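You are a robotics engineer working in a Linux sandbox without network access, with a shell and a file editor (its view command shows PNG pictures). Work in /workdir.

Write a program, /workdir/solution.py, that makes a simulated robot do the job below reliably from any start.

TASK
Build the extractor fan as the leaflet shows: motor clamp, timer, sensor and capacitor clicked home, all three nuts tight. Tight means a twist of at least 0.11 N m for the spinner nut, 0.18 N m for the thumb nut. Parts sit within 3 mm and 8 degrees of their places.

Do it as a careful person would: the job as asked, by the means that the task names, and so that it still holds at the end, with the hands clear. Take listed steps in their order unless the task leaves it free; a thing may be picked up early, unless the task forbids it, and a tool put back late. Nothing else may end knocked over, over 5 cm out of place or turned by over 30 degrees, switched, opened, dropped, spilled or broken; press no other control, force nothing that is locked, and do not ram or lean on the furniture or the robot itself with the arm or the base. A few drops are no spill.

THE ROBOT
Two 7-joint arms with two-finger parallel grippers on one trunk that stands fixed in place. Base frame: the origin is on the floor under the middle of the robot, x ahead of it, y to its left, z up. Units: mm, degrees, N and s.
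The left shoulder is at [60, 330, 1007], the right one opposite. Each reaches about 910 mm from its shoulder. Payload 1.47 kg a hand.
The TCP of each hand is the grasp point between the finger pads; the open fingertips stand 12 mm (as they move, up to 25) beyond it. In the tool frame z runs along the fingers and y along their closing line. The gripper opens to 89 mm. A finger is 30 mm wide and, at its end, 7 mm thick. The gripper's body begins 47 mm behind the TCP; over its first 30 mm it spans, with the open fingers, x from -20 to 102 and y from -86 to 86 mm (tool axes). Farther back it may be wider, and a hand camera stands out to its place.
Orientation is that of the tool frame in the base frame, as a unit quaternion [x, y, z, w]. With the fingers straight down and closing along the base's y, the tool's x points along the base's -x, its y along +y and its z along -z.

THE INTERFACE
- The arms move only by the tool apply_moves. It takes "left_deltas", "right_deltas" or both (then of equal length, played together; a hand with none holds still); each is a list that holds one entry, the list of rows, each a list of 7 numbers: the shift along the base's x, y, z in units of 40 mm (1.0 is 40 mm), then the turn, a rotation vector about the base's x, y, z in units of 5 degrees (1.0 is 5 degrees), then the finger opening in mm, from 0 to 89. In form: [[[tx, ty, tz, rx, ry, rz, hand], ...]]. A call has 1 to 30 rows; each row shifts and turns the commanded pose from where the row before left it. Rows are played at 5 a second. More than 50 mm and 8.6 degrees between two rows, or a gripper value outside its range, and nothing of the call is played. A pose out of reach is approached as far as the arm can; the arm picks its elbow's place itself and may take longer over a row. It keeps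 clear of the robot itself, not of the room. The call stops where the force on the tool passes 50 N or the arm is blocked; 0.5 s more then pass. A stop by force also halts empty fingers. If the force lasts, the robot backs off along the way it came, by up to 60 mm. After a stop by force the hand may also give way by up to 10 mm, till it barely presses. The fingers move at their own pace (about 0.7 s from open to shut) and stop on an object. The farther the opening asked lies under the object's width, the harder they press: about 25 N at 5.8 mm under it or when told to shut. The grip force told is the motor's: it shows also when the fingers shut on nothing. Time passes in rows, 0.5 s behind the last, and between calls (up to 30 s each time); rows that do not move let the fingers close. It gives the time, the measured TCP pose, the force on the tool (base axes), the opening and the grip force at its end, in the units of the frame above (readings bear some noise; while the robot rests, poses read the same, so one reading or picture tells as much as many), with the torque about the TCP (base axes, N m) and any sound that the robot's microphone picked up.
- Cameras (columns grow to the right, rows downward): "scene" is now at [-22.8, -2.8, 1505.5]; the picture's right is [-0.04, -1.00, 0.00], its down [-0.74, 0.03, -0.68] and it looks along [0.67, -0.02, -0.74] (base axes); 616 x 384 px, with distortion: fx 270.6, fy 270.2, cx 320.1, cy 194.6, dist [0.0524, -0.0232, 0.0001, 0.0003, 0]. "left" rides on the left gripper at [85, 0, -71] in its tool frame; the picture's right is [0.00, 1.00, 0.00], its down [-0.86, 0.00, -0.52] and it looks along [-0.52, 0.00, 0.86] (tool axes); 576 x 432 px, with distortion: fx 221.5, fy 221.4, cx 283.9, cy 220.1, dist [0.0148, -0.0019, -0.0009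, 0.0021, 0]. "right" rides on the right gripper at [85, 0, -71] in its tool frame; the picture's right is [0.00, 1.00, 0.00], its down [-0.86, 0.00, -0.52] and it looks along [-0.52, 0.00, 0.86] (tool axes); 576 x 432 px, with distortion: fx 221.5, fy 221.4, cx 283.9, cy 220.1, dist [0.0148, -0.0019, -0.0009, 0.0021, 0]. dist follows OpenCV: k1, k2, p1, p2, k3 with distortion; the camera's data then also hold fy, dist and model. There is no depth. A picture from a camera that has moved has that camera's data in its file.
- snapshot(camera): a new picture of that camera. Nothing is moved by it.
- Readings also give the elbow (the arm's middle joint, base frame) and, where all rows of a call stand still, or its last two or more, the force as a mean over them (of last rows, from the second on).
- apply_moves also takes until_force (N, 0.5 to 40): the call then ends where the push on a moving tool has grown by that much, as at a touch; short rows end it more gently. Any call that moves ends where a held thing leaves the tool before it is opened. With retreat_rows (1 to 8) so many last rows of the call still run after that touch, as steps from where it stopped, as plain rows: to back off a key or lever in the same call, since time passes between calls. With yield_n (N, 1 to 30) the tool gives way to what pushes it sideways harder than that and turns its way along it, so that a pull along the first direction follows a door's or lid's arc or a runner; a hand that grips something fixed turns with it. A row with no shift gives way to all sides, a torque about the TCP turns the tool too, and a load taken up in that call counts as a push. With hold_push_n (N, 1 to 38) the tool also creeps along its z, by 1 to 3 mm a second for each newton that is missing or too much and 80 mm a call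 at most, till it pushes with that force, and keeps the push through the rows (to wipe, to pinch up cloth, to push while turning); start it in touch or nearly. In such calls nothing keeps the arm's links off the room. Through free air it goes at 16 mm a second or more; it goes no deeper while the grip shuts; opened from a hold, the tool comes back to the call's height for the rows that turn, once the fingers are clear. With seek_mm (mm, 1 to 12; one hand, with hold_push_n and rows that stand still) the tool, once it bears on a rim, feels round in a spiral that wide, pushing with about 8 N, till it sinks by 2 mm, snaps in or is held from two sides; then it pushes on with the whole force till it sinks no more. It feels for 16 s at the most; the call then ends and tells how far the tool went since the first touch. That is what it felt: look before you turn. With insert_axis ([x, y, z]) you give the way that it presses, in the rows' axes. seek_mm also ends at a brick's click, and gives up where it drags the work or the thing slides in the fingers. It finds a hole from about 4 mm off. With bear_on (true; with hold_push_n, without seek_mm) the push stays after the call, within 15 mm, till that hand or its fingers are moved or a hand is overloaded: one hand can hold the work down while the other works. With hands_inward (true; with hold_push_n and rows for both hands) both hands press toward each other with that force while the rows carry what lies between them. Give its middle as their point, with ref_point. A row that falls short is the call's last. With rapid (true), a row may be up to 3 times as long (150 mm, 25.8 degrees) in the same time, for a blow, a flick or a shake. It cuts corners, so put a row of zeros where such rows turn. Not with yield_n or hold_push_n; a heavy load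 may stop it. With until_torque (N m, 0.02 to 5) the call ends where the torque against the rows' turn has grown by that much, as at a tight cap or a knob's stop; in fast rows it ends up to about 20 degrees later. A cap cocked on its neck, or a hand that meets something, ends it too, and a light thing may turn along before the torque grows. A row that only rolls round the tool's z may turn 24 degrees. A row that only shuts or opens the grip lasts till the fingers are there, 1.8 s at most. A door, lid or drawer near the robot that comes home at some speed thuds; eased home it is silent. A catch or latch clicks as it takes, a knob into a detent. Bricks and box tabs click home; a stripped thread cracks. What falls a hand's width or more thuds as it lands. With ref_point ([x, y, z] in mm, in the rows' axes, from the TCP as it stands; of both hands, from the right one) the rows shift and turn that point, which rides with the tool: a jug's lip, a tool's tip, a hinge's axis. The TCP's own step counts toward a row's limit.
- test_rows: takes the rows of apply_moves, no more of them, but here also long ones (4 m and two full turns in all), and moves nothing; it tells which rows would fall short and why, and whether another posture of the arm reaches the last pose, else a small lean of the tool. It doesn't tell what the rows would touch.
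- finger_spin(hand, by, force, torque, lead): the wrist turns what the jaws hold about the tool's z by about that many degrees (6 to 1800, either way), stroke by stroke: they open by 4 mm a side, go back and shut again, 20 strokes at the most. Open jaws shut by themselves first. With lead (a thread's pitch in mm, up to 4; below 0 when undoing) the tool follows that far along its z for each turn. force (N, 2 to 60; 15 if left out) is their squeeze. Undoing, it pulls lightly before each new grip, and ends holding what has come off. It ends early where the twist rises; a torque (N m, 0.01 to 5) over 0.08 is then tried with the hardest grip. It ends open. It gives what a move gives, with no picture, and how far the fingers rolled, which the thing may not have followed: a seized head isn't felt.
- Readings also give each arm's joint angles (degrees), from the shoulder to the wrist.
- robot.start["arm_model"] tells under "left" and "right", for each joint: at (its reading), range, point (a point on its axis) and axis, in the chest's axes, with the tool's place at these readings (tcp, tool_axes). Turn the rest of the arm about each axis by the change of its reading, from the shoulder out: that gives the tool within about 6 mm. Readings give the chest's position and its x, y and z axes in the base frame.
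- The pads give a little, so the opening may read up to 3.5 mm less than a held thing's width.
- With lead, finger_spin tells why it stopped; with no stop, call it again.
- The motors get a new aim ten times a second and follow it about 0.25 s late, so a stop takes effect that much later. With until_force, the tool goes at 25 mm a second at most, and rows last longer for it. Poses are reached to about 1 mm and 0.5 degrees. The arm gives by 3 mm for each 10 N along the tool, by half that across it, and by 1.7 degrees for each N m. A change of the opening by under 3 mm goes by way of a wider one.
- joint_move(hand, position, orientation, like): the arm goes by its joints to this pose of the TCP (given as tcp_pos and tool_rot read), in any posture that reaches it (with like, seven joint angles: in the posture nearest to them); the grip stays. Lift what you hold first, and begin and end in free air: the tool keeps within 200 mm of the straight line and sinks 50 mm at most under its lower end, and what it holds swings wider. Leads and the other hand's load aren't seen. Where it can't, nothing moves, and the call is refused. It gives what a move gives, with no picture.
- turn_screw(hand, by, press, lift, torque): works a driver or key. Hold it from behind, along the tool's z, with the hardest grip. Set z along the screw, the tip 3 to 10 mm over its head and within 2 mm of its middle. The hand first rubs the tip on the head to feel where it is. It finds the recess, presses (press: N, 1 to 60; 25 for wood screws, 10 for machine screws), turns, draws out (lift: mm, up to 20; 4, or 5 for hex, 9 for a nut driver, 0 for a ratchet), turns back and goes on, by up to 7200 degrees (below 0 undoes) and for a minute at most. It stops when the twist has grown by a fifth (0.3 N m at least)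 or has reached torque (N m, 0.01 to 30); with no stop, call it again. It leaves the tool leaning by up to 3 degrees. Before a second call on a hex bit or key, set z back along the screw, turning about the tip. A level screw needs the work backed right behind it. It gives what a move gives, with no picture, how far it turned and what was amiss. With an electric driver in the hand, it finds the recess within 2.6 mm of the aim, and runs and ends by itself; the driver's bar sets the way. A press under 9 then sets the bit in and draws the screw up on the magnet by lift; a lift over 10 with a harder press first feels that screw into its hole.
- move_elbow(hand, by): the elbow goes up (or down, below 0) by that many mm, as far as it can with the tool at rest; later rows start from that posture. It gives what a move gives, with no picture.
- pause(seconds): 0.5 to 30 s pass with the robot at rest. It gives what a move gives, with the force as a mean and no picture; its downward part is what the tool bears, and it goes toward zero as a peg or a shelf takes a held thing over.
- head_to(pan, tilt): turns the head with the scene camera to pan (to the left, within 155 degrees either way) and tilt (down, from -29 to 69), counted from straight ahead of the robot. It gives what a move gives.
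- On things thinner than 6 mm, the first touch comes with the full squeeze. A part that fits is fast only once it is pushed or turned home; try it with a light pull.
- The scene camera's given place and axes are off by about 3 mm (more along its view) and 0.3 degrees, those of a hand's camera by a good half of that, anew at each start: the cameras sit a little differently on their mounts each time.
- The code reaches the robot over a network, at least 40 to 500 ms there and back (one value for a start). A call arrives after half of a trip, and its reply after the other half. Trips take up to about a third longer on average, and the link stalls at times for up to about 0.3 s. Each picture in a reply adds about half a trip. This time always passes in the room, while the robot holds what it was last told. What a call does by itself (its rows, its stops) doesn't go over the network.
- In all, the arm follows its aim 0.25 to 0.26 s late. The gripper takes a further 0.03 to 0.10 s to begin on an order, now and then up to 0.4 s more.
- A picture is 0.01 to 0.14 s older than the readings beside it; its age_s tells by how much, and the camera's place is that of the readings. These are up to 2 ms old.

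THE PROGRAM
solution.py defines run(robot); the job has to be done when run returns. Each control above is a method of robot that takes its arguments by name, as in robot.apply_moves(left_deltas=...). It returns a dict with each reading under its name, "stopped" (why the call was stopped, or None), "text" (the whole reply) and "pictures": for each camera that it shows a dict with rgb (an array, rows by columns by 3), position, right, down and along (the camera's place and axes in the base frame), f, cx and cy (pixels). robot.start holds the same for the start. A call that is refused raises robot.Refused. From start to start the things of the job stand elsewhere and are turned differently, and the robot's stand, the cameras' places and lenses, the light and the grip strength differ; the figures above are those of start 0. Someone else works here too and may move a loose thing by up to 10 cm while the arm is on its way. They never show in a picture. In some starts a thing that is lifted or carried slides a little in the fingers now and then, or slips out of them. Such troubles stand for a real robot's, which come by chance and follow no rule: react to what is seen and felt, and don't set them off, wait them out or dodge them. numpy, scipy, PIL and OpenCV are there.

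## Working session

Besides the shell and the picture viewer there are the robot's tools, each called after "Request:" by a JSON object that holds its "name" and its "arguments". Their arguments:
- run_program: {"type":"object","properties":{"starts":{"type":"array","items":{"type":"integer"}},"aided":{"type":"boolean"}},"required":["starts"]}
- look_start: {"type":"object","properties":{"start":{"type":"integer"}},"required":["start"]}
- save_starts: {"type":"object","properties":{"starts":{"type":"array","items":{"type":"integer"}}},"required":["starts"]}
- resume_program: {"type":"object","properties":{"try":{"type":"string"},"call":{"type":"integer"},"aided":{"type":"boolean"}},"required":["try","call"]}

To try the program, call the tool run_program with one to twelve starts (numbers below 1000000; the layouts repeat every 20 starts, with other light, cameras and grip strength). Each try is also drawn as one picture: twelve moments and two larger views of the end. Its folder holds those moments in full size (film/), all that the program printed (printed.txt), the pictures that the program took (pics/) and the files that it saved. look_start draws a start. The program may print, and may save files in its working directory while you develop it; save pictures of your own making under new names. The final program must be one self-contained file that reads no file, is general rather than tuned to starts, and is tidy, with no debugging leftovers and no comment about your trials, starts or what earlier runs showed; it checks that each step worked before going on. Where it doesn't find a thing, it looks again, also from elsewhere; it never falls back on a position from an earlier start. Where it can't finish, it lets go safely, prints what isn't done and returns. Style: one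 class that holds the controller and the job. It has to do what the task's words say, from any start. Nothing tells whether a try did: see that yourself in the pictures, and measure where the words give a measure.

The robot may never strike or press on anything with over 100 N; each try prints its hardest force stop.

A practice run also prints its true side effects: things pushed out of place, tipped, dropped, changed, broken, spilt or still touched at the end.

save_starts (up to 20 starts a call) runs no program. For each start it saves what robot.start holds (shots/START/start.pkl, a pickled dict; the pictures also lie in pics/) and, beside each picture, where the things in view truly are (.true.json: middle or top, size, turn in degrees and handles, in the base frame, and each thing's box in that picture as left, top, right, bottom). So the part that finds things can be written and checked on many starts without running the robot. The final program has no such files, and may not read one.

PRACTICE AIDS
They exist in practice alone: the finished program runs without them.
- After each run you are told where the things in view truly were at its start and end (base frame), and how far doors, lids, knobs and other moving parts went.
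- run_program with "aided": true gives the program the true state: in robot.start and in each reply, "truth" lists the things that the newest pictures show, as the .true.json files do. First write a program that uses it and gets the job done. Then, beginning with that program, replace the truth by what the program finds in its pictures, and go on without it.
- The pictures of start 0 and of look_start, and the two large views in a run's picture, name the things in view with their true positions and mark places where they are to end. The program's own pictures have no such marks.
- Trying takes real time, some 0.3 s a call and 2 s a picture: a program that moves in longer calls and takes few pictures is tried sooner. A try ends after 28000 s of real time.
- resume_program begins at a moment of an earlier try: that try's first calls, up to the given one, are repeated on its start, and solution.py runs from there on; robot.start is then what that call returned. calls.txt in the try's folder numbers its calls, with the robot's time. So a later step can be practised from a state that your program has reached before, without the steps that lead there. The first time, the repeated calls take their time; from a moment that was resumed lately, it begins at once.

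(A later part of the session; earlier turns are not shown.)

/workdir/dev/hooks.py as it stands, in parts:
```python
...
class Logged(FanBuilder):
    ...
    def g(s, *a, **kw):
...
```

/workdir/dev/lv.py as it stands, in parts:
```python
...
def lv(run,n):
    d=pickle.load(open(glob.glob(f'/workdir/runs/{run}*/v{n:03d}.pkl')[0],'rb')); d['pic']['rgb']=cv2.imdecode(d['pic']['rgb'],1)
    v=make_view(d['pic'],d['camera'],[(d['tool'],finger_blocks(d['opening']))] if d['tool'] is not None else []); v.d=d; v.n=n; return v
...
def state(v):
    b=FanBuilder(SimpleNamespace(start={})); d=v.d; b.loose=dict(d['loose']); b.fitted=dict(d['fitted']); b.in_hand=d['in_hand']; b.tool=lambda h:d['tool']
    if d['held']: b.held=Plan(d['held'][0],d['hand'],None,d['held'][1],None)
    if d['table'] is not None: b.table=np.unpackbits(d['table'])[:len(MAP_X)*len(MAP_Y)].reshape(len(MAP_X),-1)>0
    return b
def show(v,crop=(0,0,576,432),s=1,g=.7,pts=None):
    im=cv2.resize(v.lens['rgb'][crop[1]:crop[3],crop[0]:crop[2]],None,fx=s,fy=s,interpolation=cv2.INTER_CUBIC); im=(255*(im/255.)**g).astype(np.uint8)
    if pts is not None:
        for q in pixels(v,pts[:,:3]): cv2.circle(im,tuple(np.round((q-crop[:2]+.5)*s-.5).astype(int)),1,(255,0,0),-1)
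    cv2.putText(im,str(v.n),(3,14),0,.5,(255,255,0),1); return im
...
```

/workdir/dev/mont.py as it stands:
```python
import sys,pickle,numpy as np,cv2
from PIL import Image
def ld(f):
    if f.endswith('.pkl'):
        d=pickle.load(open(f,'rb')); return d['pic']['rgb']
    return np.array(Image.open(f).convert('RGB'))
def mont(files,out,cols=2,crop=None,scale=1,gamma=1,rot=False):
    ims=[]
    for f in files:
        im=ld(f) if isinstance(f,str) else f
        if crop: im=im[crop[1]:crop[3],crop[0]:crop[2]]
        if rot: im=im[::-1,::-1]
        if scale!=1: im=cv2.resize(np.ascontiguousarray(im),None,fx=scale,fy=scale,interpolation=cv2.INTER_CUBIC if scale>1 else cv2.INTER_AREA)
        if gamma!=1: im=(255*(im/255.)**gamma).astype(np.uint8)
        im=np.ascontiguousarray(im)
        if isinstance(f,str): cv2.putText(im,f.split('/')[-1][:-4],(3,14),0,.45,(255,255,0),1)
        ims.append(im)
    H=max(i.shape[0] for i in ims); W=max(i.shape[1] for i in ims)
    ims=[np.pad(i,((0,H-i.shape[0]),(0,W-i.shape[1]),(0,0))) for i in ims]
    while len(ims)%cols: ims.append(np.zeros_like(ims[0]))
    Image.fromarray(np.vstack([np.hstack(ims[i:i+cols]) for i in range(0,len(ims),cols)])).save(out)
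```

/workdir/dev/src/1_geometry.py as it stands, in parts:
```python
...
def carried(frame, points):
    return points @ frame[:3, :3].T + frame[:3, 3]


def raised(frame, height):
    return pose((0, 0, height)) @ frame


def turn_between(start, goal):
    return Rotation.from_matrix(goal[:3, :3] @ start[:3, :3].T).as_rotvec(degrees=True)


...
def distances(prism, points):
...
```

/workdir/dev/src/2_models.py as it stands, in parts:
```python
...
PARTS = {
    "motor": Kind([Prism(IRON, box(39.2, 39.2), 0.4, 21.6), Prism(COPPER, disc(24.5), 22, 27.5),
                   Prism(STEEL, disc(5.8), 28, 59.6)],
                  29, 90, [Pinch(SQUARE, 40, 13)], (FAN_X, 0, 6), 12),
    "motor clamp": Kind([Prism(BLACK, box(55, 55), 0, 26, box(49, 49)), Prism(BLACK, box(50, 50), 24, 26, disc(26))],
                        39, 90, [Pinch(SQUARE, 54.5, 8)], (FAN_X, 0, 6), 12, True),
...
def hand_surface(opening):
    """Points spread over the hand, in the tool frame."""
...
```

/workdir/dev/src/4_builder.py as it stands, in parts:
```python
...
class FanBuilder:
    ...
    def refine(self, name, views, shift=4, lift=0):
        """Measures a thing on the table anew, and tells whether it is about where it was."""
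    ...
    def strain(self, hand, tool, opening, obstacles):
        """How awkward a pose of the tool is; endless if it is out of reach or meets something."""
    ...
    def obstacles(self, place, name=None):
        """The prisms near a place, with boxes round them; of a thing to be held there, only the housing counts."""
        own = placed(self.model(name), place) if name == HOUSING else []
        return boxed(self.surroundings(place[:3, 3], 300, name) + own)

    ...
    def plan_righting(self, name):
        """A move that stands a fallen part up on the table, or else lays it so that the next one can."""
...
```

```bash
cd /workdir/runs; ls -d 041*; grep -n -A45 'DROP motor ' 041_start100/log.txt | cut -c1-230 | head -120
```

```text
041_start100
041_start102
041_start103
041_start111
041_start113
041_start115
041_start117
041_start186
54:DROP motor 3 5 <660.9 -84.6 895.4 y177.5 t179.6> <684.7 -146.0 740.0 y-91.8 t0.0>
55-.21 apply t66 r n2 p[684.3, -112.4, 893.7] F[-0.4, -0.5, 1.4] M-0.01 o88.9 
56- .22 apply t67 r n2 p[684.9, -112.3, 907.5] F[0.6, 0.3, 0.0] M0.0 o88.9 
57->fit motor
58- >retrieve motor
59-  >seek motor
60-    .23 apply t72 r n18 p[400.3, -677.8, 1019.7] F[0.3, 0.1, 0.3] M-0.01 o88.9 q[-40, 2, -6, 106, 0, 72, -1] 
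61-   .24 head_ t73 r n0 p[400.5, -677.4, 1019.8] F[-0.7, 0.0, -0.1] M-0.03 o88.9 q[-40, 2, -6, 106, 0, 72, -1] 
62-   .26 apply t77 l n13 p[596.3, 258.7, 1071.7] F[-0.1, 0.0, -0.6] M0.01 o88.8 q[8, -6, 1, 116, -5, 46, 12] 
63-   look v27 left bias [-0.79, -0.14, 0.76]
64-    .28 apply t81 l n13 p[400.1, 680.6, 1017.4] F[0.1, -0.5, 1.2] M0.02 o88.8 q[-14, 2, -32, 106, 2, 72, -2] 
65-   .29 apply t84 r n12 p[592.8, -328.0, 1069.3] F[0.4, 0.5, 0.1] M-0.02 o88.9 q[-20, -8, 19, 117, 4, 46, -3] 
66-   look v30 right bias [0.1, -1.67, 0.1]
67-   TRUTH differs timer [644.00 -434.00 758.00] 10.00 0
68-   >inspect motor [657.5, -75.0, 752.0] <0.0 0.0 0.0 y-0.0 t0.0>
69-    .31 apply t94 r n19 p[639.1, -121.8, 907.4] F[-0.6, 0.8, -0.1] M-0.01 o88.9 q[3, 33, 22, 84, -13, 66, 140] 
70-    look v32 right bias [0.38, -0.77, 0.21]
71-    .33 apply t98 r n13 p[704.5, -94.2, 906.9] F[-0.5, -0.3, 0.2] M0.0 o88.9 q[5, 54, 34, 51, -27, 81, 52] 
72-    look v34 right bias [0.5, -0.92, 0.42]
73-    .35 apply t102 r n13 p[675.3, -27.8, 907.3] F[-0.5, 0.7, 0.7] M0.01 o88.9 q[6, 57, 46, 52, -38, 83, -28] 
74-    look v36 right bias [0.52, -0.67, 0.52]
75-    .37 apply t106 r n13 p[610.5, -55.2, 906.7] F[-0.8, -0.3, 0.7] M0.0 o88.9 q[-16, 50, 66, 82, -47, 77, -107] 
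76-    look v38 right bias [0.27, -0.17, 0.85]
77-    measure fan housing [0.15, 0.53, 0.0] [0.0, 0.0, 0.09] 0.69
78-    measure motor [-2.17, -1.29, 1.01] [-2.31, 4.85, -0.08] 0.42
79-    measure motor [1.18, 0.65, -0.59] [-1.39, 1.83, 0.38] 0.28
80-    measure motor [-2.37, 0.54, -1.11] [-3.61, 4.93, 3.52] 0.32
81-    measure motor [1.19, -0.59, 0.09] [-1.27, 1.2, -3.78] 0.29
82-    measure motor [-2.42, -0.26, 1.83] [0.96, 0.69, -0.97] 0.24
83-    measure motor [1.76, -0.96, -0.67] [1.6, 0.7, -5.07] 0.21
84-    measure motor [1.32, -2.46, 0.37] [-4.68, -2.58, -2.29] 0.30
85-    measure motor [1.13, -1.34, 0.41] [-2.98, -7.79, 3.24] 0.31
86-    INSPECT motor True 38 [657.29, -73.65, 768.24] 84.49 true [[[662.00 -92.00 769.00] 113.00 84]] cpu 9.29
87-   <inspect True
88-   .39 apply t121 r n27 p[400.2, -680.3, 1020.7] F[0.8, 0.7, -0.3] M0.01 o88.9 q[-123, 10, 82, 106, -11, 73, 8] 
89-   .40 joint t124 r n0 p[400.2, -679.9, 1020.2] F[-0.4, 0.5, 0.9] M0.0 o88.9 q[-49, 2, 4, 106, 0, 72, -1] 
90-  >plan_righting motor
91-  !plan_righting RuntimeError('no way was found to take up the fallen motor')
92- !retrieve RuntimeError('no way was found to take up the fallen motor')
93-!fit RuntimeError('no way was found to take up the fallen motor')
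94->fit motor
95- >retrieve motor
96-  >seek motor
97-   >inspect motor [657.29, -73.65, 768.24] <654.2 -63.4 767.2 y-49.7 t84.5>
98-    .41 apply t129 r n17 p[639.4, -120.6, 906.7] F[-0.1, 0.2, 0.2] M-0.01 o88.9 q[2, 34, 24, 83, -14, 66, 140] 
99-    look v42 right bias [0.15, -0.78, 0.66]
```

```bash
cd /workdir/runs; grep -n -A50 'DROP motor clamp' 041_start186/log.txt | cut -c1-230 | grep -v ' \.[0-9]' | head -60; grep -n 'INSPECT\|^ *!' 041_start186/log.txt | cut -c1-250 | tail -20
```

```text
214:DROP motor clamp 4 9 <552.8 16.5 890.7 y-156.4 t179.5> <639.0 -133.8 740.0 y-2.0 t0.0>
215-.109 apply t264 r n2 p[607.0, -131.7, 885.9] F[-0.4, 0.0, 0.1] M0.02 o88.9 
217->fit motor clamp
218- >retrieve motor clamp
219-  >seek motor clamp
223-   look v115 left bias [-1.59, -0.38, 0.69]
226-   look v118 right bias [1.13, -0.82, 1.28]
227-   TRUTH differs motor clamp [525.00 82.00 753.00] -170.00 180
228-   TRUTH differs sensor [444.00 -549.00 758.00] -175.00 0
229-   >inspect motor clamp [522.5, 77.5, 784.0] <0.0 0.0 0.0 y-0.0 t0.0>
232-    look v121 left bias [-1.95, -0.25, 0.64]
234-    look v123 left bias [-2.12, -0.5, 0.63]
236-    look v125 left bias [-1.17, -0.89, 0.78]
238-    look v127 left bias [-1.83, -0.53, 0.61]
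239-    measure motor clamp [-0.79, 1.25, 1.69] [-1.99, 0.41, -1.75] 0.12
240-    measure motor clamp [-0.33, 1.55, -0.94] [-0.82, 0.65, -0.51] 0.13
241-    measure motor clamp [0.99, 1.78, 0.23] [3.48, 1.59, -4.4] 0.19
242-    measure motor clamp [-2.09, 1.22, -0.34] [-1.93, 1.67, 1.56] 0.17
243-    measure motor clamp [1.91, -2.61, -1.12] [-5.85, -4.36, -7.51] 0.27
244-    measure motor clamp [-3.17, -1.48, 3.81] [1.26, -6.63, 15.2] 0.48
245-    measure motor clamp [1.69, 1.19, -2.42] [-0.36, -1.48, 2.27] 0.19
246-    measure motor clamp [0.31, 1.24, 1.97] [1.1, -2.7, -1.35] 0.20
247-    INSPECT motor clamp False 127 true [[[525.00 82.00 753.00] -170.00 180]] cpu 9.67
248-   <inspect False
249-   >inspect motor clamp [442.5, 67.5, 848.0] <0.0 0.0 0.0 y-0.0 t0.0>
252-    look v130 left bias [-1.99, -0.13, 0.79]
254-    look v132 left bias [-2.18, -0.39, 0.73]
256-    look v134 left bias [-1.71, -0.25, 0.74]
258-    look v136 left bias [-1.82, -0.3, 0.67]
259-    measure motor clamp [0.73, -3.04, 1.25] [-1.82, -1.84, 1.04] 0.10
260-    measure motor clamp [1.04, -2.78, -0.85] [0.91, -3.31, -2.26] 0.14
261-    measure motor clamp [0.79, -0.65, -0.16] [-1.33, -1.05, -2.26] 0.14
262-    measure motor clamp [-0.63, -0.1, 0.72] [2.43, -1.96, 1.48] 0.14
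263-    measure motor clamp [-0.84, -0.76, -2.3] [1.01, 1.85, -2.24] 0.21
264-    measure motor clamp [0.6, -0.16, 1.64] [0.66, -0.88, 0.16] 0.21
154:    INSPECT motor True 76 [673.9, -542.86, 750.88] 1.34 true [[[673.00 -541.00 770.00] -109.00 0]] cpu 5.20
247:    INSPECT motor clamp False 127 true [[[525.00 82.00 753.00] -170.00 180]] cpu 9.67
267:    INSPECT motor clamp False 136 true [[[525.00 82.00 753.00] -170.00 180]] cpu 7.38
295:    INSPECT motor clamp True 151 [522.62, 81.83, 751.06] 175.56 true [[[525.00 82.00 753.00] -170.00 180]] cpu 8.96
300:  !plan_righting RuntimeError('no way was found to take up the fallen motor clamp')
301: !retrieve RuntimeError('no way was found to take up the fallen motor clamp')
302:!fit RuntimeError('no way was found to take up the fallen motor clamp')
323:    INSPECT motor clamp False 161 true [[[525.00 82.00 753.00] -170.00 180]] cpu 9.43
353:    INSPECT motor clamp True 179 [520.42, 83.66, 749.82] 1.80 true [[[525.00 82.00 753.00] -170.00 180]] cpu 7.90
359:  !plan_righting RuntimeError('no way was found to take up the fallen motor clamp')
360: !retrieve RuntimeError('no way was found to take up the fallen motor clamp')
361:!fit RuntimeError('no way was found to take up the fallen motor clamp')
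382:    INSPECT motor clamp True 189 [520.39, 83.56, 749.59] 0.91 true [[[525.00 82.00 753.00] -170.00 180]] cpu 8.23
388:  !plan_righting RuntimeError('no way was found to take up the fallen motor clamp')
389: !retrieve RuntimeError('no way was found to take up the fallen motor clamp')
390:!fit RuntimeError('no way was found to take up the fallen motor clamp')
411:    INSPECT motor clamp True 199 [520.48, 83.34, 749.51] 1.47 true [[[525.00 82.00 753.00] -170.00 180]] cpu 7.06
417:  !plan_righting RuntimeError('no way was found to take up the fallen motor clamp')
418: !retrieve RuntimeError('no way was found to take up the fallen motor clamp')
419:!fit RuntimeError('no way was found to take up the fallen motor clamp')
```

```bash
cd /workdir/runs; sed -n 96,260p 041_start100/log.txt | grep -v 'measure motor \[\| look v' | cut -c1-220 | head -110
```

```text
  >seek motor
   >inspect motor [657.29, -73.65, 768.24] <654.2 -63.4 767.2 y-49.7 t84.5>
    .41 apply t129 r n17 p[639.4, -120.6, 906.7] F[-0.1, 0.2, 0.2] M-0.01 o88.9 q[2, 34, 24, 83, -14, 66, 140] 
    .43 apply t133 r n13 p[702.2, -90.5, 906.6] F[-0.8, -0.9, 0.2] M0.01 o88.9 q[4, 54, 35, 52, -28, 81, 53] 
    .45 apply t137 r n13 p[675.0, -27.0, 906.3] F[-0.1, -0.3, -0.7] M-0.01 o88.9 q[6, 58, 47, 51, -38, 83, -28] 
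    .47 apply t141 r n13 p[610.0, -54.3, 907.2] F[0.1, 0.2, 0.7] M0.0 o88.9 q[-16, 51, 67, 81, -47, 78, -106] 
    measure fan housing [-0.09, -0.08, 0.0] [0.0, 0.0, -0.0] 0.68
    INSPECT motor True 48 [655.51, -74.46, 768.58] 84.72 true [[[662.00 -92.00 769.00] 113.00 84]] cpu 6.92
   <inspect True
   .49 apply t154 r n27 p[401.7, -678.7, 1019.5] F[0.8, 0.0, 1.4] M0.03 o88.9 q[-123, 12, 84, 106, -12, 73, 9] 
   .50 joint t157 r n0 p[400.3, -680.5, 1020.0] F[0.4, 0.1, -0.4] M0.0 o88.9 q[-50, 2, 5, 106, 0, 72, 0] 
  >plan_righting motor
   test 7 []
   test 12 []
   test 12 []
   test 14 []
  <plan_righting Plan(motor right w40 g<-13.7 -0.0 13.2 y180.0 t100.0> -> <571.4 49.3 759.6 y97.4 t90.0>)
  >take Plan(motor right w40 g<-13.7 -0.0 13.2 y180.0 t100.0> -> <571.4 49.3 759.6 y97.4 t90.0>)
   .55 apply t163 r n18 p[655.3, -73.4, 908.8] F[0.0, 0.2, -0.4] M-0.02 o88.9 q[5, 41, 25, 72, -12, 69, 96] 
   TRUTH differs timer [644.00 -434.00 758.00] 10.00 0
  !take RuntimeError('the motor has to be taken another way')
 !retrieve RuntimeError('the motor has to be taken another way')
!fit RuntimeError('the motor has to be taken another way')
>fit motor
 >retrieve motor
  >seek motor
   >inspect motor [656.12, -74.29, 768.58] <653.1 -64.0 767.6 y-73.6 t84.7>
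    .57 apply t167 r n8 p[637.0, -121.8, 906.9] F[-0.6, 0.2, -0.1] M0.04 o88.9 q[8, 31, 15, 85, -9, 64, 137] 
    .59 apply t170 r n13 p[701.5, -91.4, 906.7] F[-0.3, -0.1, -0.1] M0.0 o88.9 q[7, 52, 28, 53, -22, 79, 51] 
    .61 apply t174 r n13 p[674.0, -27.4, 906.5] F[0.1, 0.1, -0.1] M-0.04 o88.9 q[7, 56, 41, 52, -34, 82, -29] 
    .63 apply t178 r n13 p[608.6, -55.3, 907.0] F[-0.2, 0.4, -0.1] M-0.04 o88.9 q[-14, 47, 61, 82, -42, 75, -109] 
    measure fan housing [0.32, -0.17, 0.0] [0.0, 0.0, 0.02] 0.69
    INSPECT motor True 64 [655.28, -74.72, 768.37] 84.36 true [[[662.00 -92.00 769.00] 113.00 84]] cpu 7.66
   <inspect True
   .65 apply t192 r n27 p[399.9, -679.0, 1016.4] F[0.1, -0.1, 0.0] M0.02 o88.9 q[-100, 3, 56, 107, -2, 71, 2] 
   .66 joint t194 r n0 p[400.2, -679.4, 1020.3] F[-0.1, -0.4, -0.5] M0.01 o88.9 q[-54, 2, 8, 106, 0, 72, -1] 
  >plan_righting motor
   test 7 []
   test 12 []
   test 12 []
   test 11 []
  <plan_righting Plan(motor right w40 g<-13.7 -0.0 13.2 y180.0 t100.0> -> <560.0 64.1 759.6 y-22.6 t90.0>)
  >take Plan(motor right w40 g<-13.7 -0.0 13.2 y180.0 t100.0> -> <560.0 64.1 759.6 y-22.6 t90.0>)
   .71 apply t201 r n18 p[655.0, -77.7, 907.9] F[0.9, -0.6, 0.0] M-0.02 o88.9 q[2, 41, 30, 73, -16, 70, 98] 
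   TRUTH differs timer [644.00 -434.00 758.00] 10.00 0
  !take RuntimeError('the motor has to be taken another way')
 !retrieve RuntimeError('the motor has to be taken another way')
!fit RuntimeError('the motor has to be taken another way')
>fit motor
 >retrieve motor
  >seek motor
   >inspect motor [656.28, -74.02, 768.37] <653.3 -63.7 767.3 y-73.9 t84.4>
    .73 apply t204 r n8 p[635.9, -119.3, 906.6] F[-0.2, 0.9, 0.3] M-0.01 o88.9 q[4, 33, 22, 84, -13, 66, 139] 
    .75 apply t208 r n13 p[702.7, -91.3, 906.4] F[0.7, -0.8, 0.0] M0.0 o88.9 q[5, 54, 33, 52, -27, 80, 52] 
    .77 apply t212 r n13 p[673.8, -26.4, 906.0] F[0.2, 0.6, -0.1] M0.04 o88.9 q[6, 57, 46, 52, -38, 83, -28] 
    .79 apply t216 r n13 p[609.4, -55.6, 907.1] F[-0.1, 0.3, 0.3] M-0.01 o88.9 q[-16, 50, 66, 82, -46, 77, -107] 
    measure fan housing [-0.28, -0.05, 0.0] [0.0, 0.0, -0.03] 0.63
    INSPECT motor True 80 [655.81, -74.43, 768.02] 84.62 true [[[662.00 -92.00 769.00] 113.00 84]] cpu 7.49
   <inspect True
   .81 apply t230 r n27 p[398.5, -680.0, 1018.4] F[-0.1, -0.7, -0.7] M-0.01 o88.9 q[-123, 10, 82, 106, -10, 73, 6] 
   .82 joint t232 r n0 p[400.3, -679.9, 1020.2] F[-0.4, -0.1, 0.6] M0.05 o88.9 q[-55, 2, 9, 106, 0, 72, 0] 
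  >plan_righting motor
   test 7 []
   test 12 []
   test 12 []
   test 11 []
  <plan_righting Plan(motor right w40 g<-13.7 -0.0 13.2 y180.0 t100.0> -> <560.0 64.1 759.6 y-22.6 t90.0>)
  >take Plan(motor right w40 g<-13.7 -0.0 13.2 y180.0 t100.0> -> <560.0 64.1 759.6 y-22.6 t90.0>)
   .87 apply t239 r n18 p[655.2, -75.9, 906.5] F[0.1, -0.8, -0.2] M0.0 o88.9 q[2, 42, 30, 73, -16, 69, 98] 
   TRUTH differs timer [644.00 -434.00 758.00] 10.00 0
  !take RuntimeError('the motor has to be taken another way')
 !retrieve RuntimeError('the motor has to be taken another way')
!fit RuntimeError('the motor has to be taken another way')
END [] real 276 cpu 62
```

```bash
cd /workdir/dev; sed -n 120,135p ../runs/041_start100/log.txt | cut -c1-200; cat > t18.py <<'E'
from lv import *
np.set_printoptions(precision=1,suppress=True,linewidth=200)
name='motor'; kind=PARTS[name]
v=lv('041_start100',56); b=state(v); b.can_visit=lambda *a:True; b.fallen={name}
p=b.plan_righting(name); f=b.loose[name].copy()
def gaps(tool,op):
    pts=carried(tool,hand_surface(op)); r=[]
    for pr,lo,hi in b.obstacles(b.loose[name],name):
        d=distances(pr,pts)
        if d.min()<8: r.append((round(d.min(),1),pr.low,pr.high, carried(inv(tool),pts[d.argmin()]).round()))
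    return r
for op in (46,50): print(op,gaps(f@p.grasp,op), b.strain(p.hand,f@p.grasp,op,b.obstacles(f,name)))
b.refine(name,[v]); g=b.loose[name]; print((g-f)[:3,3],turn_between(f,g))
for op in (46,50): print(op,gaps(raised(g@p.grasp,1),op))
mont([show(v,(140,120,440,400),2.5)],'/workdir/dev/t.png',1)
E
python3 t18.py
```

```text
   test 7 []
   test 12 []
   test 12 []
   test 14 []
  <plan_righting Plan(motor right w40 g<-13.7 -0.0 13.2 y180.0 t100.0> -> <571.4 49.3 759.6 y97.4 t90.0>)
  >take Plan(motor right w40 g<-13.7 -0.0 13.2 y180.0 t100.0> -> <571.4 49.3 759.6 y97.4 t90.0>)
   .55 apply t163 r n18 p[655.3, -73.4, 908.8] F[0.0, 0.2, -0.4] M-0.02 o88.9 q[5, 41, 25, 72, -12, 69, 96] 
   look v56 right bias [0.28, -0.53, 0.27]
   TRUTH differs timer [644.00 -434.00 758.00] 10.00 0
   measure motor [0.13, 1.76, 0.0] [0.0, -0.0, -6.04] 0.52
  !take RuntimeError('the motor has to be taken another way')
 !retrieve RuntimeError('the motor has to be taken another way')
!fit RuntimeError('the motor has to be taken another way')
>fit motor
 >retrieve motor
  >seek motor
46 [(np.float64(7.9), 0, 14, array([-16.,  30.,  23.])), (np.float64(3.2), 6, 18, array([ -8., -30.,  23.])), (np.float64(5.9), 6, 18, array([15., 30., 23.])), (np.float64(5.4), 6, 76, array([105., -32., -47.])), (np.float64(5.8), 76, 94, array([105., -32., -58.])), (np.float64(4.6), 6, 76, array([-23.,  23., -11.])), (np.float64(4.8), 76, 94, array([-20.,   6., -47.]))] 1.02247602940493
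50 [(np.float64(7.5), 0, 14, array([-16.,  32.,  23.])), (np.float64(2.9), 6, 18, array([ -8., -32.,  23.])), (np.float64(5.0), 6, 18, array([15., 33., 23.])), (np.float64(5.4), 6, 76, array([105., -32., -47.])), (np.float64(5.8), 76, 94, array([105., -32., -58.])), (np.float64(6.6), 6, 76, array([-23.,  25., -11.])), (np.float64(4.8), 76, 94, array([-20.,   6., -47.]))] 1.083896115197669
[1.7 0.5 0. ] [-0. -0. -6.]
46 [(np.float64(6.7), 6, 18, array([ 15., -23.,  23.])), (np.float64(3.6), 6, 18, array([ -8., -30.,  23.])), (np.float64(1.9), 6, 76, array([-23.,  23., -11.])), (np.float64(3.0), 76, 94, array([-20.,  18., -47.]))]
50 [(np.float64(7.4), 6, 18, array([ 15., -25.,  23.])), (np.float64(4.0), 6, 18, array([ -8., -32.,  23.])), (np.float64(7.9), 6, 18, array([15., 33., 23.])), (np.float64(3.9), 6, 76, array([-23.,  25., -11.])), (np.float64(3.0), 76, 94, array([-20.,  18., -47.]))]
```

View /workdir/dev/t.png

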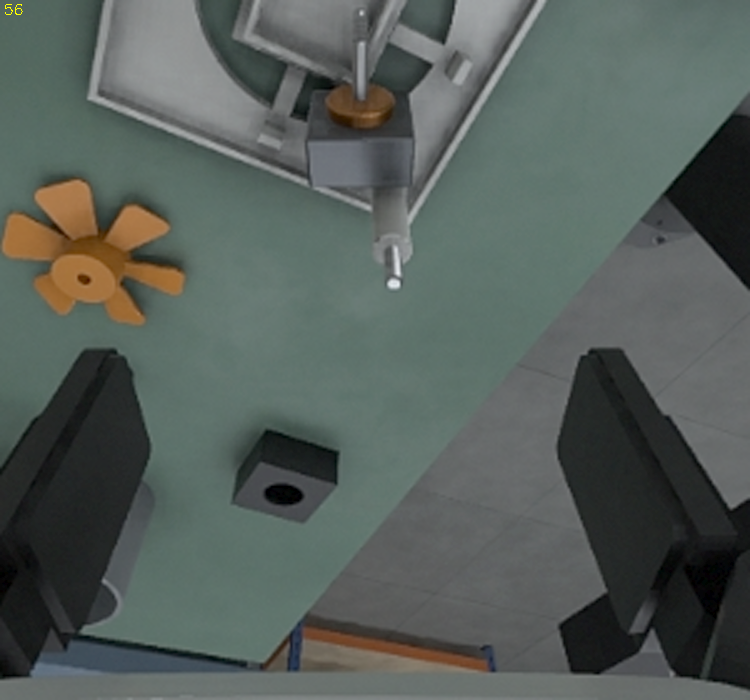

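```bash
cd /workdir/runs; grep -n 'DROP\|INSPECT\|^ *!fit' 041_start117/log.txt | cut -c1-250 | tail; grep -n 'DROP\|INSPECT\|^ *!fit' 041_start102/log.txt | cut -c1-250 | tail -8;  grep -n 'DROP\|INSPECT\|^ *!fit' 041_start113/log.txt | cut -c1-250 | tail -8
```

```text
52:DROP motor 9 12 <602.9 -26.3 895.0 y-159.8 t179.6> <624.7 -97.4 740.0 y-85.7 t0.0>
83:    INSPECT motor True 39 [594.56, -22.17, 761.79] 15.36 true [[[590.00 -24.00 781.00] -176.00 16]] cpu 8.29
90:!fit RuntimeError('no way was found to take up the fallen motor')
112:    INSPECT motor True 49 [594.93, -22.04, 761.72] 16.31 true [[[590.00 -24.00 781.00] -176.00 16]] cpu 6.90
119:!fit RuntimeError('no way was found to take up the fallen motor')
141:    INSPECT motor True 59 [594.77, -22.2, 761.76] 15.72 true [[[590.00 -24.00 781.00] -176.00 16]] cpu 8.26
148:!fit RuntimeError('no way was found to take up the fallen motor')
170:    INSPECT motor True 69 [594.54, -22.11, 761.86] 15.44 true [[[590.00 -24.00 781.00] -176.00 16]] cpu 7.30
177:!fit RuntimeError('no way was found to take up the fallen motor')
616:    INSPECT duct ring True 329 [547.89, 101.73, 774.84] 0.32 true [[[550.00 102.00 775.00] -169.00 180]] cpu 7.19
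667:DROP grille 8 9 <593.1 -65.3 892.8 y-156.7 t179.6> <598.0 -98.9 740.0 y-81.7 t0.0>
698:    INSPECT grille False 376 true [[[604.00 -108.00 827.00] 98.00 1]] cpu 21.45
718:    INSPECT grille False 385 true [[[604.00 -108.00 827.00] 98.00 1]] cpu 16.92
744:    INSPECT grille False 399 true [[[604.00 -108.00 827.00] 98.00 1]] cpu 21.84
764:    INSPECT grille False 408 true [[[604.00 -108.00 827.00] 98.00 1]] cpu 18.59
791:    INSPECT grille False 423 true [[[604.00 -108.00 827.00] 98.00 1]] cpu 18.83
811:    INSPECT grille False 432 true [[[604.00 -108.00 827.00] 98.00 1]] cpu 16.34
383:    INSPECT impeller True 208 [664.43, -75.16, 762.75] 0.29 true [[[665.00 -75.00 751.00] 105.00 180]] cpu 13.67
401:!fit RuntimeError('the fingers did not close on the impeller')
424:    INSPECT impeller True 226 [664.37, -75.28, 762.79] 0.18 true [[[665.00 -75.00 751.00] 105.00 180]] cpu 14.67
443:!fit RuntimeError('the fingers did not close on the impeller')
466:    INSPECT impeller True 245 [664.45, -75.15, 762.8] 0.22 true [[[665.00 -75.00 751.00] 105.00 180]] cpu 15.67
484:!fit RuntimeError('the fingers did not close on the impeller')
507:    INSPECT impeller True 263 [664.6, -75.15, 762.89] 0.11 true [[[665.00 -75.00 751.00] 105.00 180]] cpu 15.83
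526:!fit RuntimeError('the fingers did not close on the impeller')
```

```bash
cd /workdir/dev; cat src/3_vision.py | sed -n 200,352p
```

```text
def visible_edges(view, prisms, others):
    """The points where prisms should stand out in a view, with the change of colour across them."""
    spacing = 2.5 * norm(view.eye - prisms[0].at[:3, 3]) / view.lens["f"]
    lines = np.vstack([contour(prism, view.eye, spacing) for prism in prisms])
    lines = lines[sampled(view.clear, pixels(view, lines[None, :, :3]), cv2.INTER_NEAREST)[0] > 0]
    scene, rays = prisms + others, lines[:, :3] - view.eye
    lines = lines[cast(scene, view.eye, rays)[0] > 1 - 0.4 / norm(rays, axis=1)]
    rays = lines[:, :3] - view.eye
    aside = np.cross(rays, lines[:, 3:])
    aside *= 0.8 / view.lens["f"] * norm(rays, axis=1)[:, None] / (norm(aside, axis=1)[:, None] + 1e-12)
    ahead, behind = (surfaces(scene, view.eye, rays + way * aside) for way in (1, -1))
    change = np.multiply(*ahead) - np.multiply(*behind)
    # Creases count only on the matt white plastic; on the glossy parts highlights shift them.
    keep = (abs(change) > 10).any(1) & ((ahead[0] != behind[0]).any(1) | (ahead[0] == WHITE).all(1))
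    return np.c_[lines, aside][keep], change[keep]


def edge_offsets(view, spots, normals, change, radius):
    """How far along the normals the picture's edges lie, and how strong they are."""
    steps = np.arange(-radius - 1, radius + 1.01, 0.25)
    line, aside = spots[:, None] + steps[:, None] * normals[:, None], normals[:, None, ::-1] * (1, -1)
    profile = sum(sampled(view.image, line + shift * aside, cv2.INTER_CUBIC) for shift in (-0.7, 0, 0.7)) / 3
    slope, steps = profile[:, 4:] - profile[:, :-4], steps[2:-2]
    signed = (slope * (change / norm(change, axis=1)[:, None])[:, None]).sum(2)
    slope = np.where(abs(change.mean(1))[:, None] > 25, signed, norm(slope, axis=2))
    before, here, after = slope[:, :-2], slope[:, 1:-1], slope[:, 2:]
    merit = np.where((here >= before) & (here > after), here * np.exp(-(steps[1:-1] / radius) ** 2), 0)
    best = np.arange(len(spots)), merit.argmax(1)
    bend = np.minimum(before[best] - 2 * here[best] + after[best], -1e-6)
    offsets = steps[1:-1][best[1]] + 0.25 * np.clip(0.5 * (before[best] - after[best]) / bend, -1, 1)
    return offsets, np.where(merit[best] > 0, here[best], 0)


def align(views, edges, frame, spread, radii):
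    """The motion that lays edges on those in the views, and the share of them that agree.

    edges(view, motion) gives points, directions and ways across, with the change of colour that
    way. spread tells how uncertain the shifts and turns are, in the axes of the frame.
    """
    def motion(amounts):
        return frame @ pose(amounts[:3], turn=amounts[3:]) @ inv(frame)

    spread, amounts, agreement = np.array(spread, float), np.zeros(6), 0
    for radius in radii:
        now, rows = motion(amounts), []
        nudges = [motion(amounts + 0.01 * step) @ inv(now) for step in np.diag(spread)]
        for view in views:
            lines, change = edges(view, now)
            if len(lines):
                spots, normals = edge_normals(view, lines)
                across = pixels(view, lines[:, :3] + 0.1 * lines[:, 6:]) - spots
                normals *= np.sign((across * normals).sum(1))[:, None]
                slopes = [((pixels(view, carried(nudge, lines[:, :3])) - spots) * normals).sum(1) / 0.01
                          for nudge in nudges]
                rows.append(np.column_stack([*slopes, *edge_offsets(view, spots, normals, change, radius)]))
        if sum(map(len, rows)) < 8:
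            return now, 0
        rows = np.vstack(rows)
        slopes, offsets, strength = rows[:, :6], rows[:, 6], rows[:, 7]
        weights = trust = np.clip((strength - 2) / 8, 0, 1)
        for _ in range(6):
            step = np.linalg.solve(slopes.T @ (slopes * weights[:, None]) + np.eye(6),
                                   slopes.T @ (offsets * weights) - amounts / np.maximum(spread, 1e-9))
            misfit = offsets - slopes @ step
            weights = trust / (1 + (4 * misfit / radius) ** 2)
        amounts += step * spread
        agreement = np.mean((abs(misfit) < 0.8) & (strength > 3))
    return motion(amounts), agreement


def gains(view, colours, scene, points):
    """How much better than the known scene each colour explains what shows at a table of points."""
    def misfit(colour):
        return np.min([((shown - tints(light * np.array(colour), TABLE)) ** 2).sum(2)
                       for light in (0.5, 0.7, 1, 1.3)], 0)

    spots = pixels(view, points)
    shown, clear = tints(sampled(view.image, spots), view.table), sampled(view.clear, spots, cv2.INTER_NEAREST)
    index = cast(scene, view.eye, points.reshape(-1, 3) - view.eye)[1].reshape(clear.shape)
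    known = misfit(np.array([prism.colour for prism in scene])[index])
    return np.array([clear * (index >= 0) * (known - other) / (known + other + 0.1) for other in map(misfit, colours)])


def stray_places(kind, views, scene, cells, floor):
    """The places over cells of the map, at any height, with the most of a part's colour unexplained."""
    rows, columns = (slice(found.min(), found.max() + 1, 2) for found in np.nonzero(cells))
    points = np.array([map_points(floor + height, rows, columns) for height in range(12, 110, 16)])
    votes = [sum(np.maximum(gains(view, [kind.prisms[0].colour], scene, layer)[0], -0.3) for view in views)
             for layer in points]
    score = np.array([cv2.GaussianBlur(vote, (0, 0), kind.radius / 4 / CELL) for vote in votes])
    score[:, ~cells[rows, columns]] = -np.inf
    while True:
        place = points[np.unravel_index(score.argmax(), score.shape)]
        score[norm((points - place)[..., :2], axis=3) < kind.radius + 40] = -np.inf
        yield place


def colour_support(kind, views, scene, place):
    """A function that tells how much a part, in a pose near a place, helps to explain the views."""
    def support(frame):
        prisms, total = placed(kind.prisms, frame), 0
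        for eye, rays, limit, gain in clues:
            depth, index, _ = cast(prisms, eye, rays)
            front = np.flatnonzero(depth < limit)
            total += gain[index[front], front].sum()
        return total / area

    standing, clues, area = placed(kind.prisms, pose(place - middle_of(kind))), [], 1
    steps = np.linspace(-1, 1, 40) * (norm(np.vstack(list(map(corners, standing))) - place, axis=1).max() + 12)
    for view in views:
        points = place + steps[:, None] * view.camera[:3, 0] + steps[:, None, None] * view.camera[:3, 1]
        rays = points.reshape(-1, 3) - view.eye
        gain = gains(view, [prism.colour for prism in kind.prisms], scene, points)
        clues.append((view.eye, rays, cast(scene, view.eye, rays)[0], gain.reshape(len(gain), -1)))
        area += (cast(standing, view.eye, rays)[1] >= 0).sum()
    return support


def any_attitude(kind, support, place):
    """The pose near a place, in any attitude, that has the most support; upright is the likeliest."""
    def merit(frame):
        return support(frame @ centred) + (0.2 if kind.radius > FLAT else 0.02) * frame[2, 2]

    def improved(score, frame, size):
        for step in chance.normal(0, size, (10, 6)) * (chance.random((10, 6)) < 0.6):
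            other = pose(frame[:3, 3] + 6 * step[:3], turn=20 * step[3:]) @ pose(-frame[:3, 3]) @ frame
            score, frame = max((score, frame), (merit(other), other), key=lambda pair: pair[0])
        return score, frame

    centred, chance = pose(-middle_of(kind)), np.random.default_rng(0)
    frames = [pose(place, yaw) @ pose(turn=turn) for yaw in range(0, 360, 45)
              for turn in ((0, 0, 0), (90, 0, 0), (0, 90, 0), (180, 0, 0))]
    best = [(merit(frame), frame) for frame in frames]
    for count, size in ((32, 1), (20, 0.8), (12, 0.6), (8, 0.5), (6, 0.4), (4, 0.3), (3, 0.2), (2, 0.15), (2, 0.1)):
        best = sorted((improved(*pair, size) for pair in best[:count]), key=lambda pair: -pair[0])
    return best[0][1] @ centred


def mark_contrast(mark, views, scene, frame):
    """How well a part's mark shows where it would be in a pose; a little if it cannot be seen."""
    height, way, length, shade = mark
    stripes = carried(frame, np.array([[(x, y, height) for x in np.linspace(-length, length, 12)]
                                       for y in (0, -7.5, 7.5)]))
    contrasts = []
    for view in views:
        spots, ray = pixels(view, stripes), stripes.mean((0, 1)) - view.eye
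        if (-way * frame[:3, 2] @ ray > 0.35 * norm(ray) and cast(scene, view.eye, ray[None])[0] > 1
                and sampled(view.clear, spots, cv2.INTER_NEAREST).all()):
            middle, *flanks = shade * np.log(sampled(view.image, spots).mean((1, 2)) + 4)
            contrasts.append(middle - max(flanks))
    return np.clip(max(contrasts, default=0.08), 0, 0.25)
```

```bash
cd /workdir/dev; sed -n 84,90p ../runs/041_start117/log.txt | cut -c1-200; cat > t19.py <<'E'
from lv import *
np.set_printoptions(precision=1,suppress=True,linewidth=200)
name='motor'; kind=PARTS[name]
vs=[lv('041_start117',n) for n in (43,45,47,49)]
v=vs[0]; b=state(v); b.can_visit=lambda *a:True; b.fallen={name}
print(b.loose.keys())
if name not in b.loose:
    b.loose[name]=None
mont([show(v,(140,100,440,340),1.6) for v in vs],'/workdir/dev/t.png',2)
E
python3 t19.py; grep -n '>inspect motor' ../runs/041_start117/log.txt
```

```text
   <inspect True
   .40 apply t120 r n28 p[398.1, -681.2, 1019.6] F[0.6, 0.1, 0.2] M0.02 o88.8 q[-88, 3, 43, 106, -2, 72, 0] 
   .41 joint t121 r n0 p[399.7, -680.5, 1020.2] F[0.5, -0.4, -0.5] M0.01 o88.8 q[-50, 2, 4, 106, 0, 72, -1] 
  >plan_righting motor
  !plan_righting RuntimeError('no way was found to take up the fallen motor')
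 !retrieve RuntimeError('no way was found to take up the fallen motor')
!fit RuntimeError('no way was found to take up the fallen motor')
dict_keys(['leaflet', 'fan housing', 'grille', 'duct ring', 'impeller', 'motor clamp', 'timer', 'sensor', 'spinner nut', 'first thumb nut', 'second thumb nut', 'capacitor'])
65:   >inspect motor [597.5, -27.5, 752.0] <0.0 0.0 0.0 y-0.0 t0.0>
94:   >inspect motor [594.56, -22.17, 761.79] <596.9 -20.6 751.4 y-174.4 t15.4>
123:   >inspect motor [594.93, -22.04, 761.72] <597.4 -20.3 751.4 y22.6 t16.3>
152:   >inspect motor [594.77, -22.2, 761.76] <597.1 -20.5 751.4 y6.1 t15.7>
```

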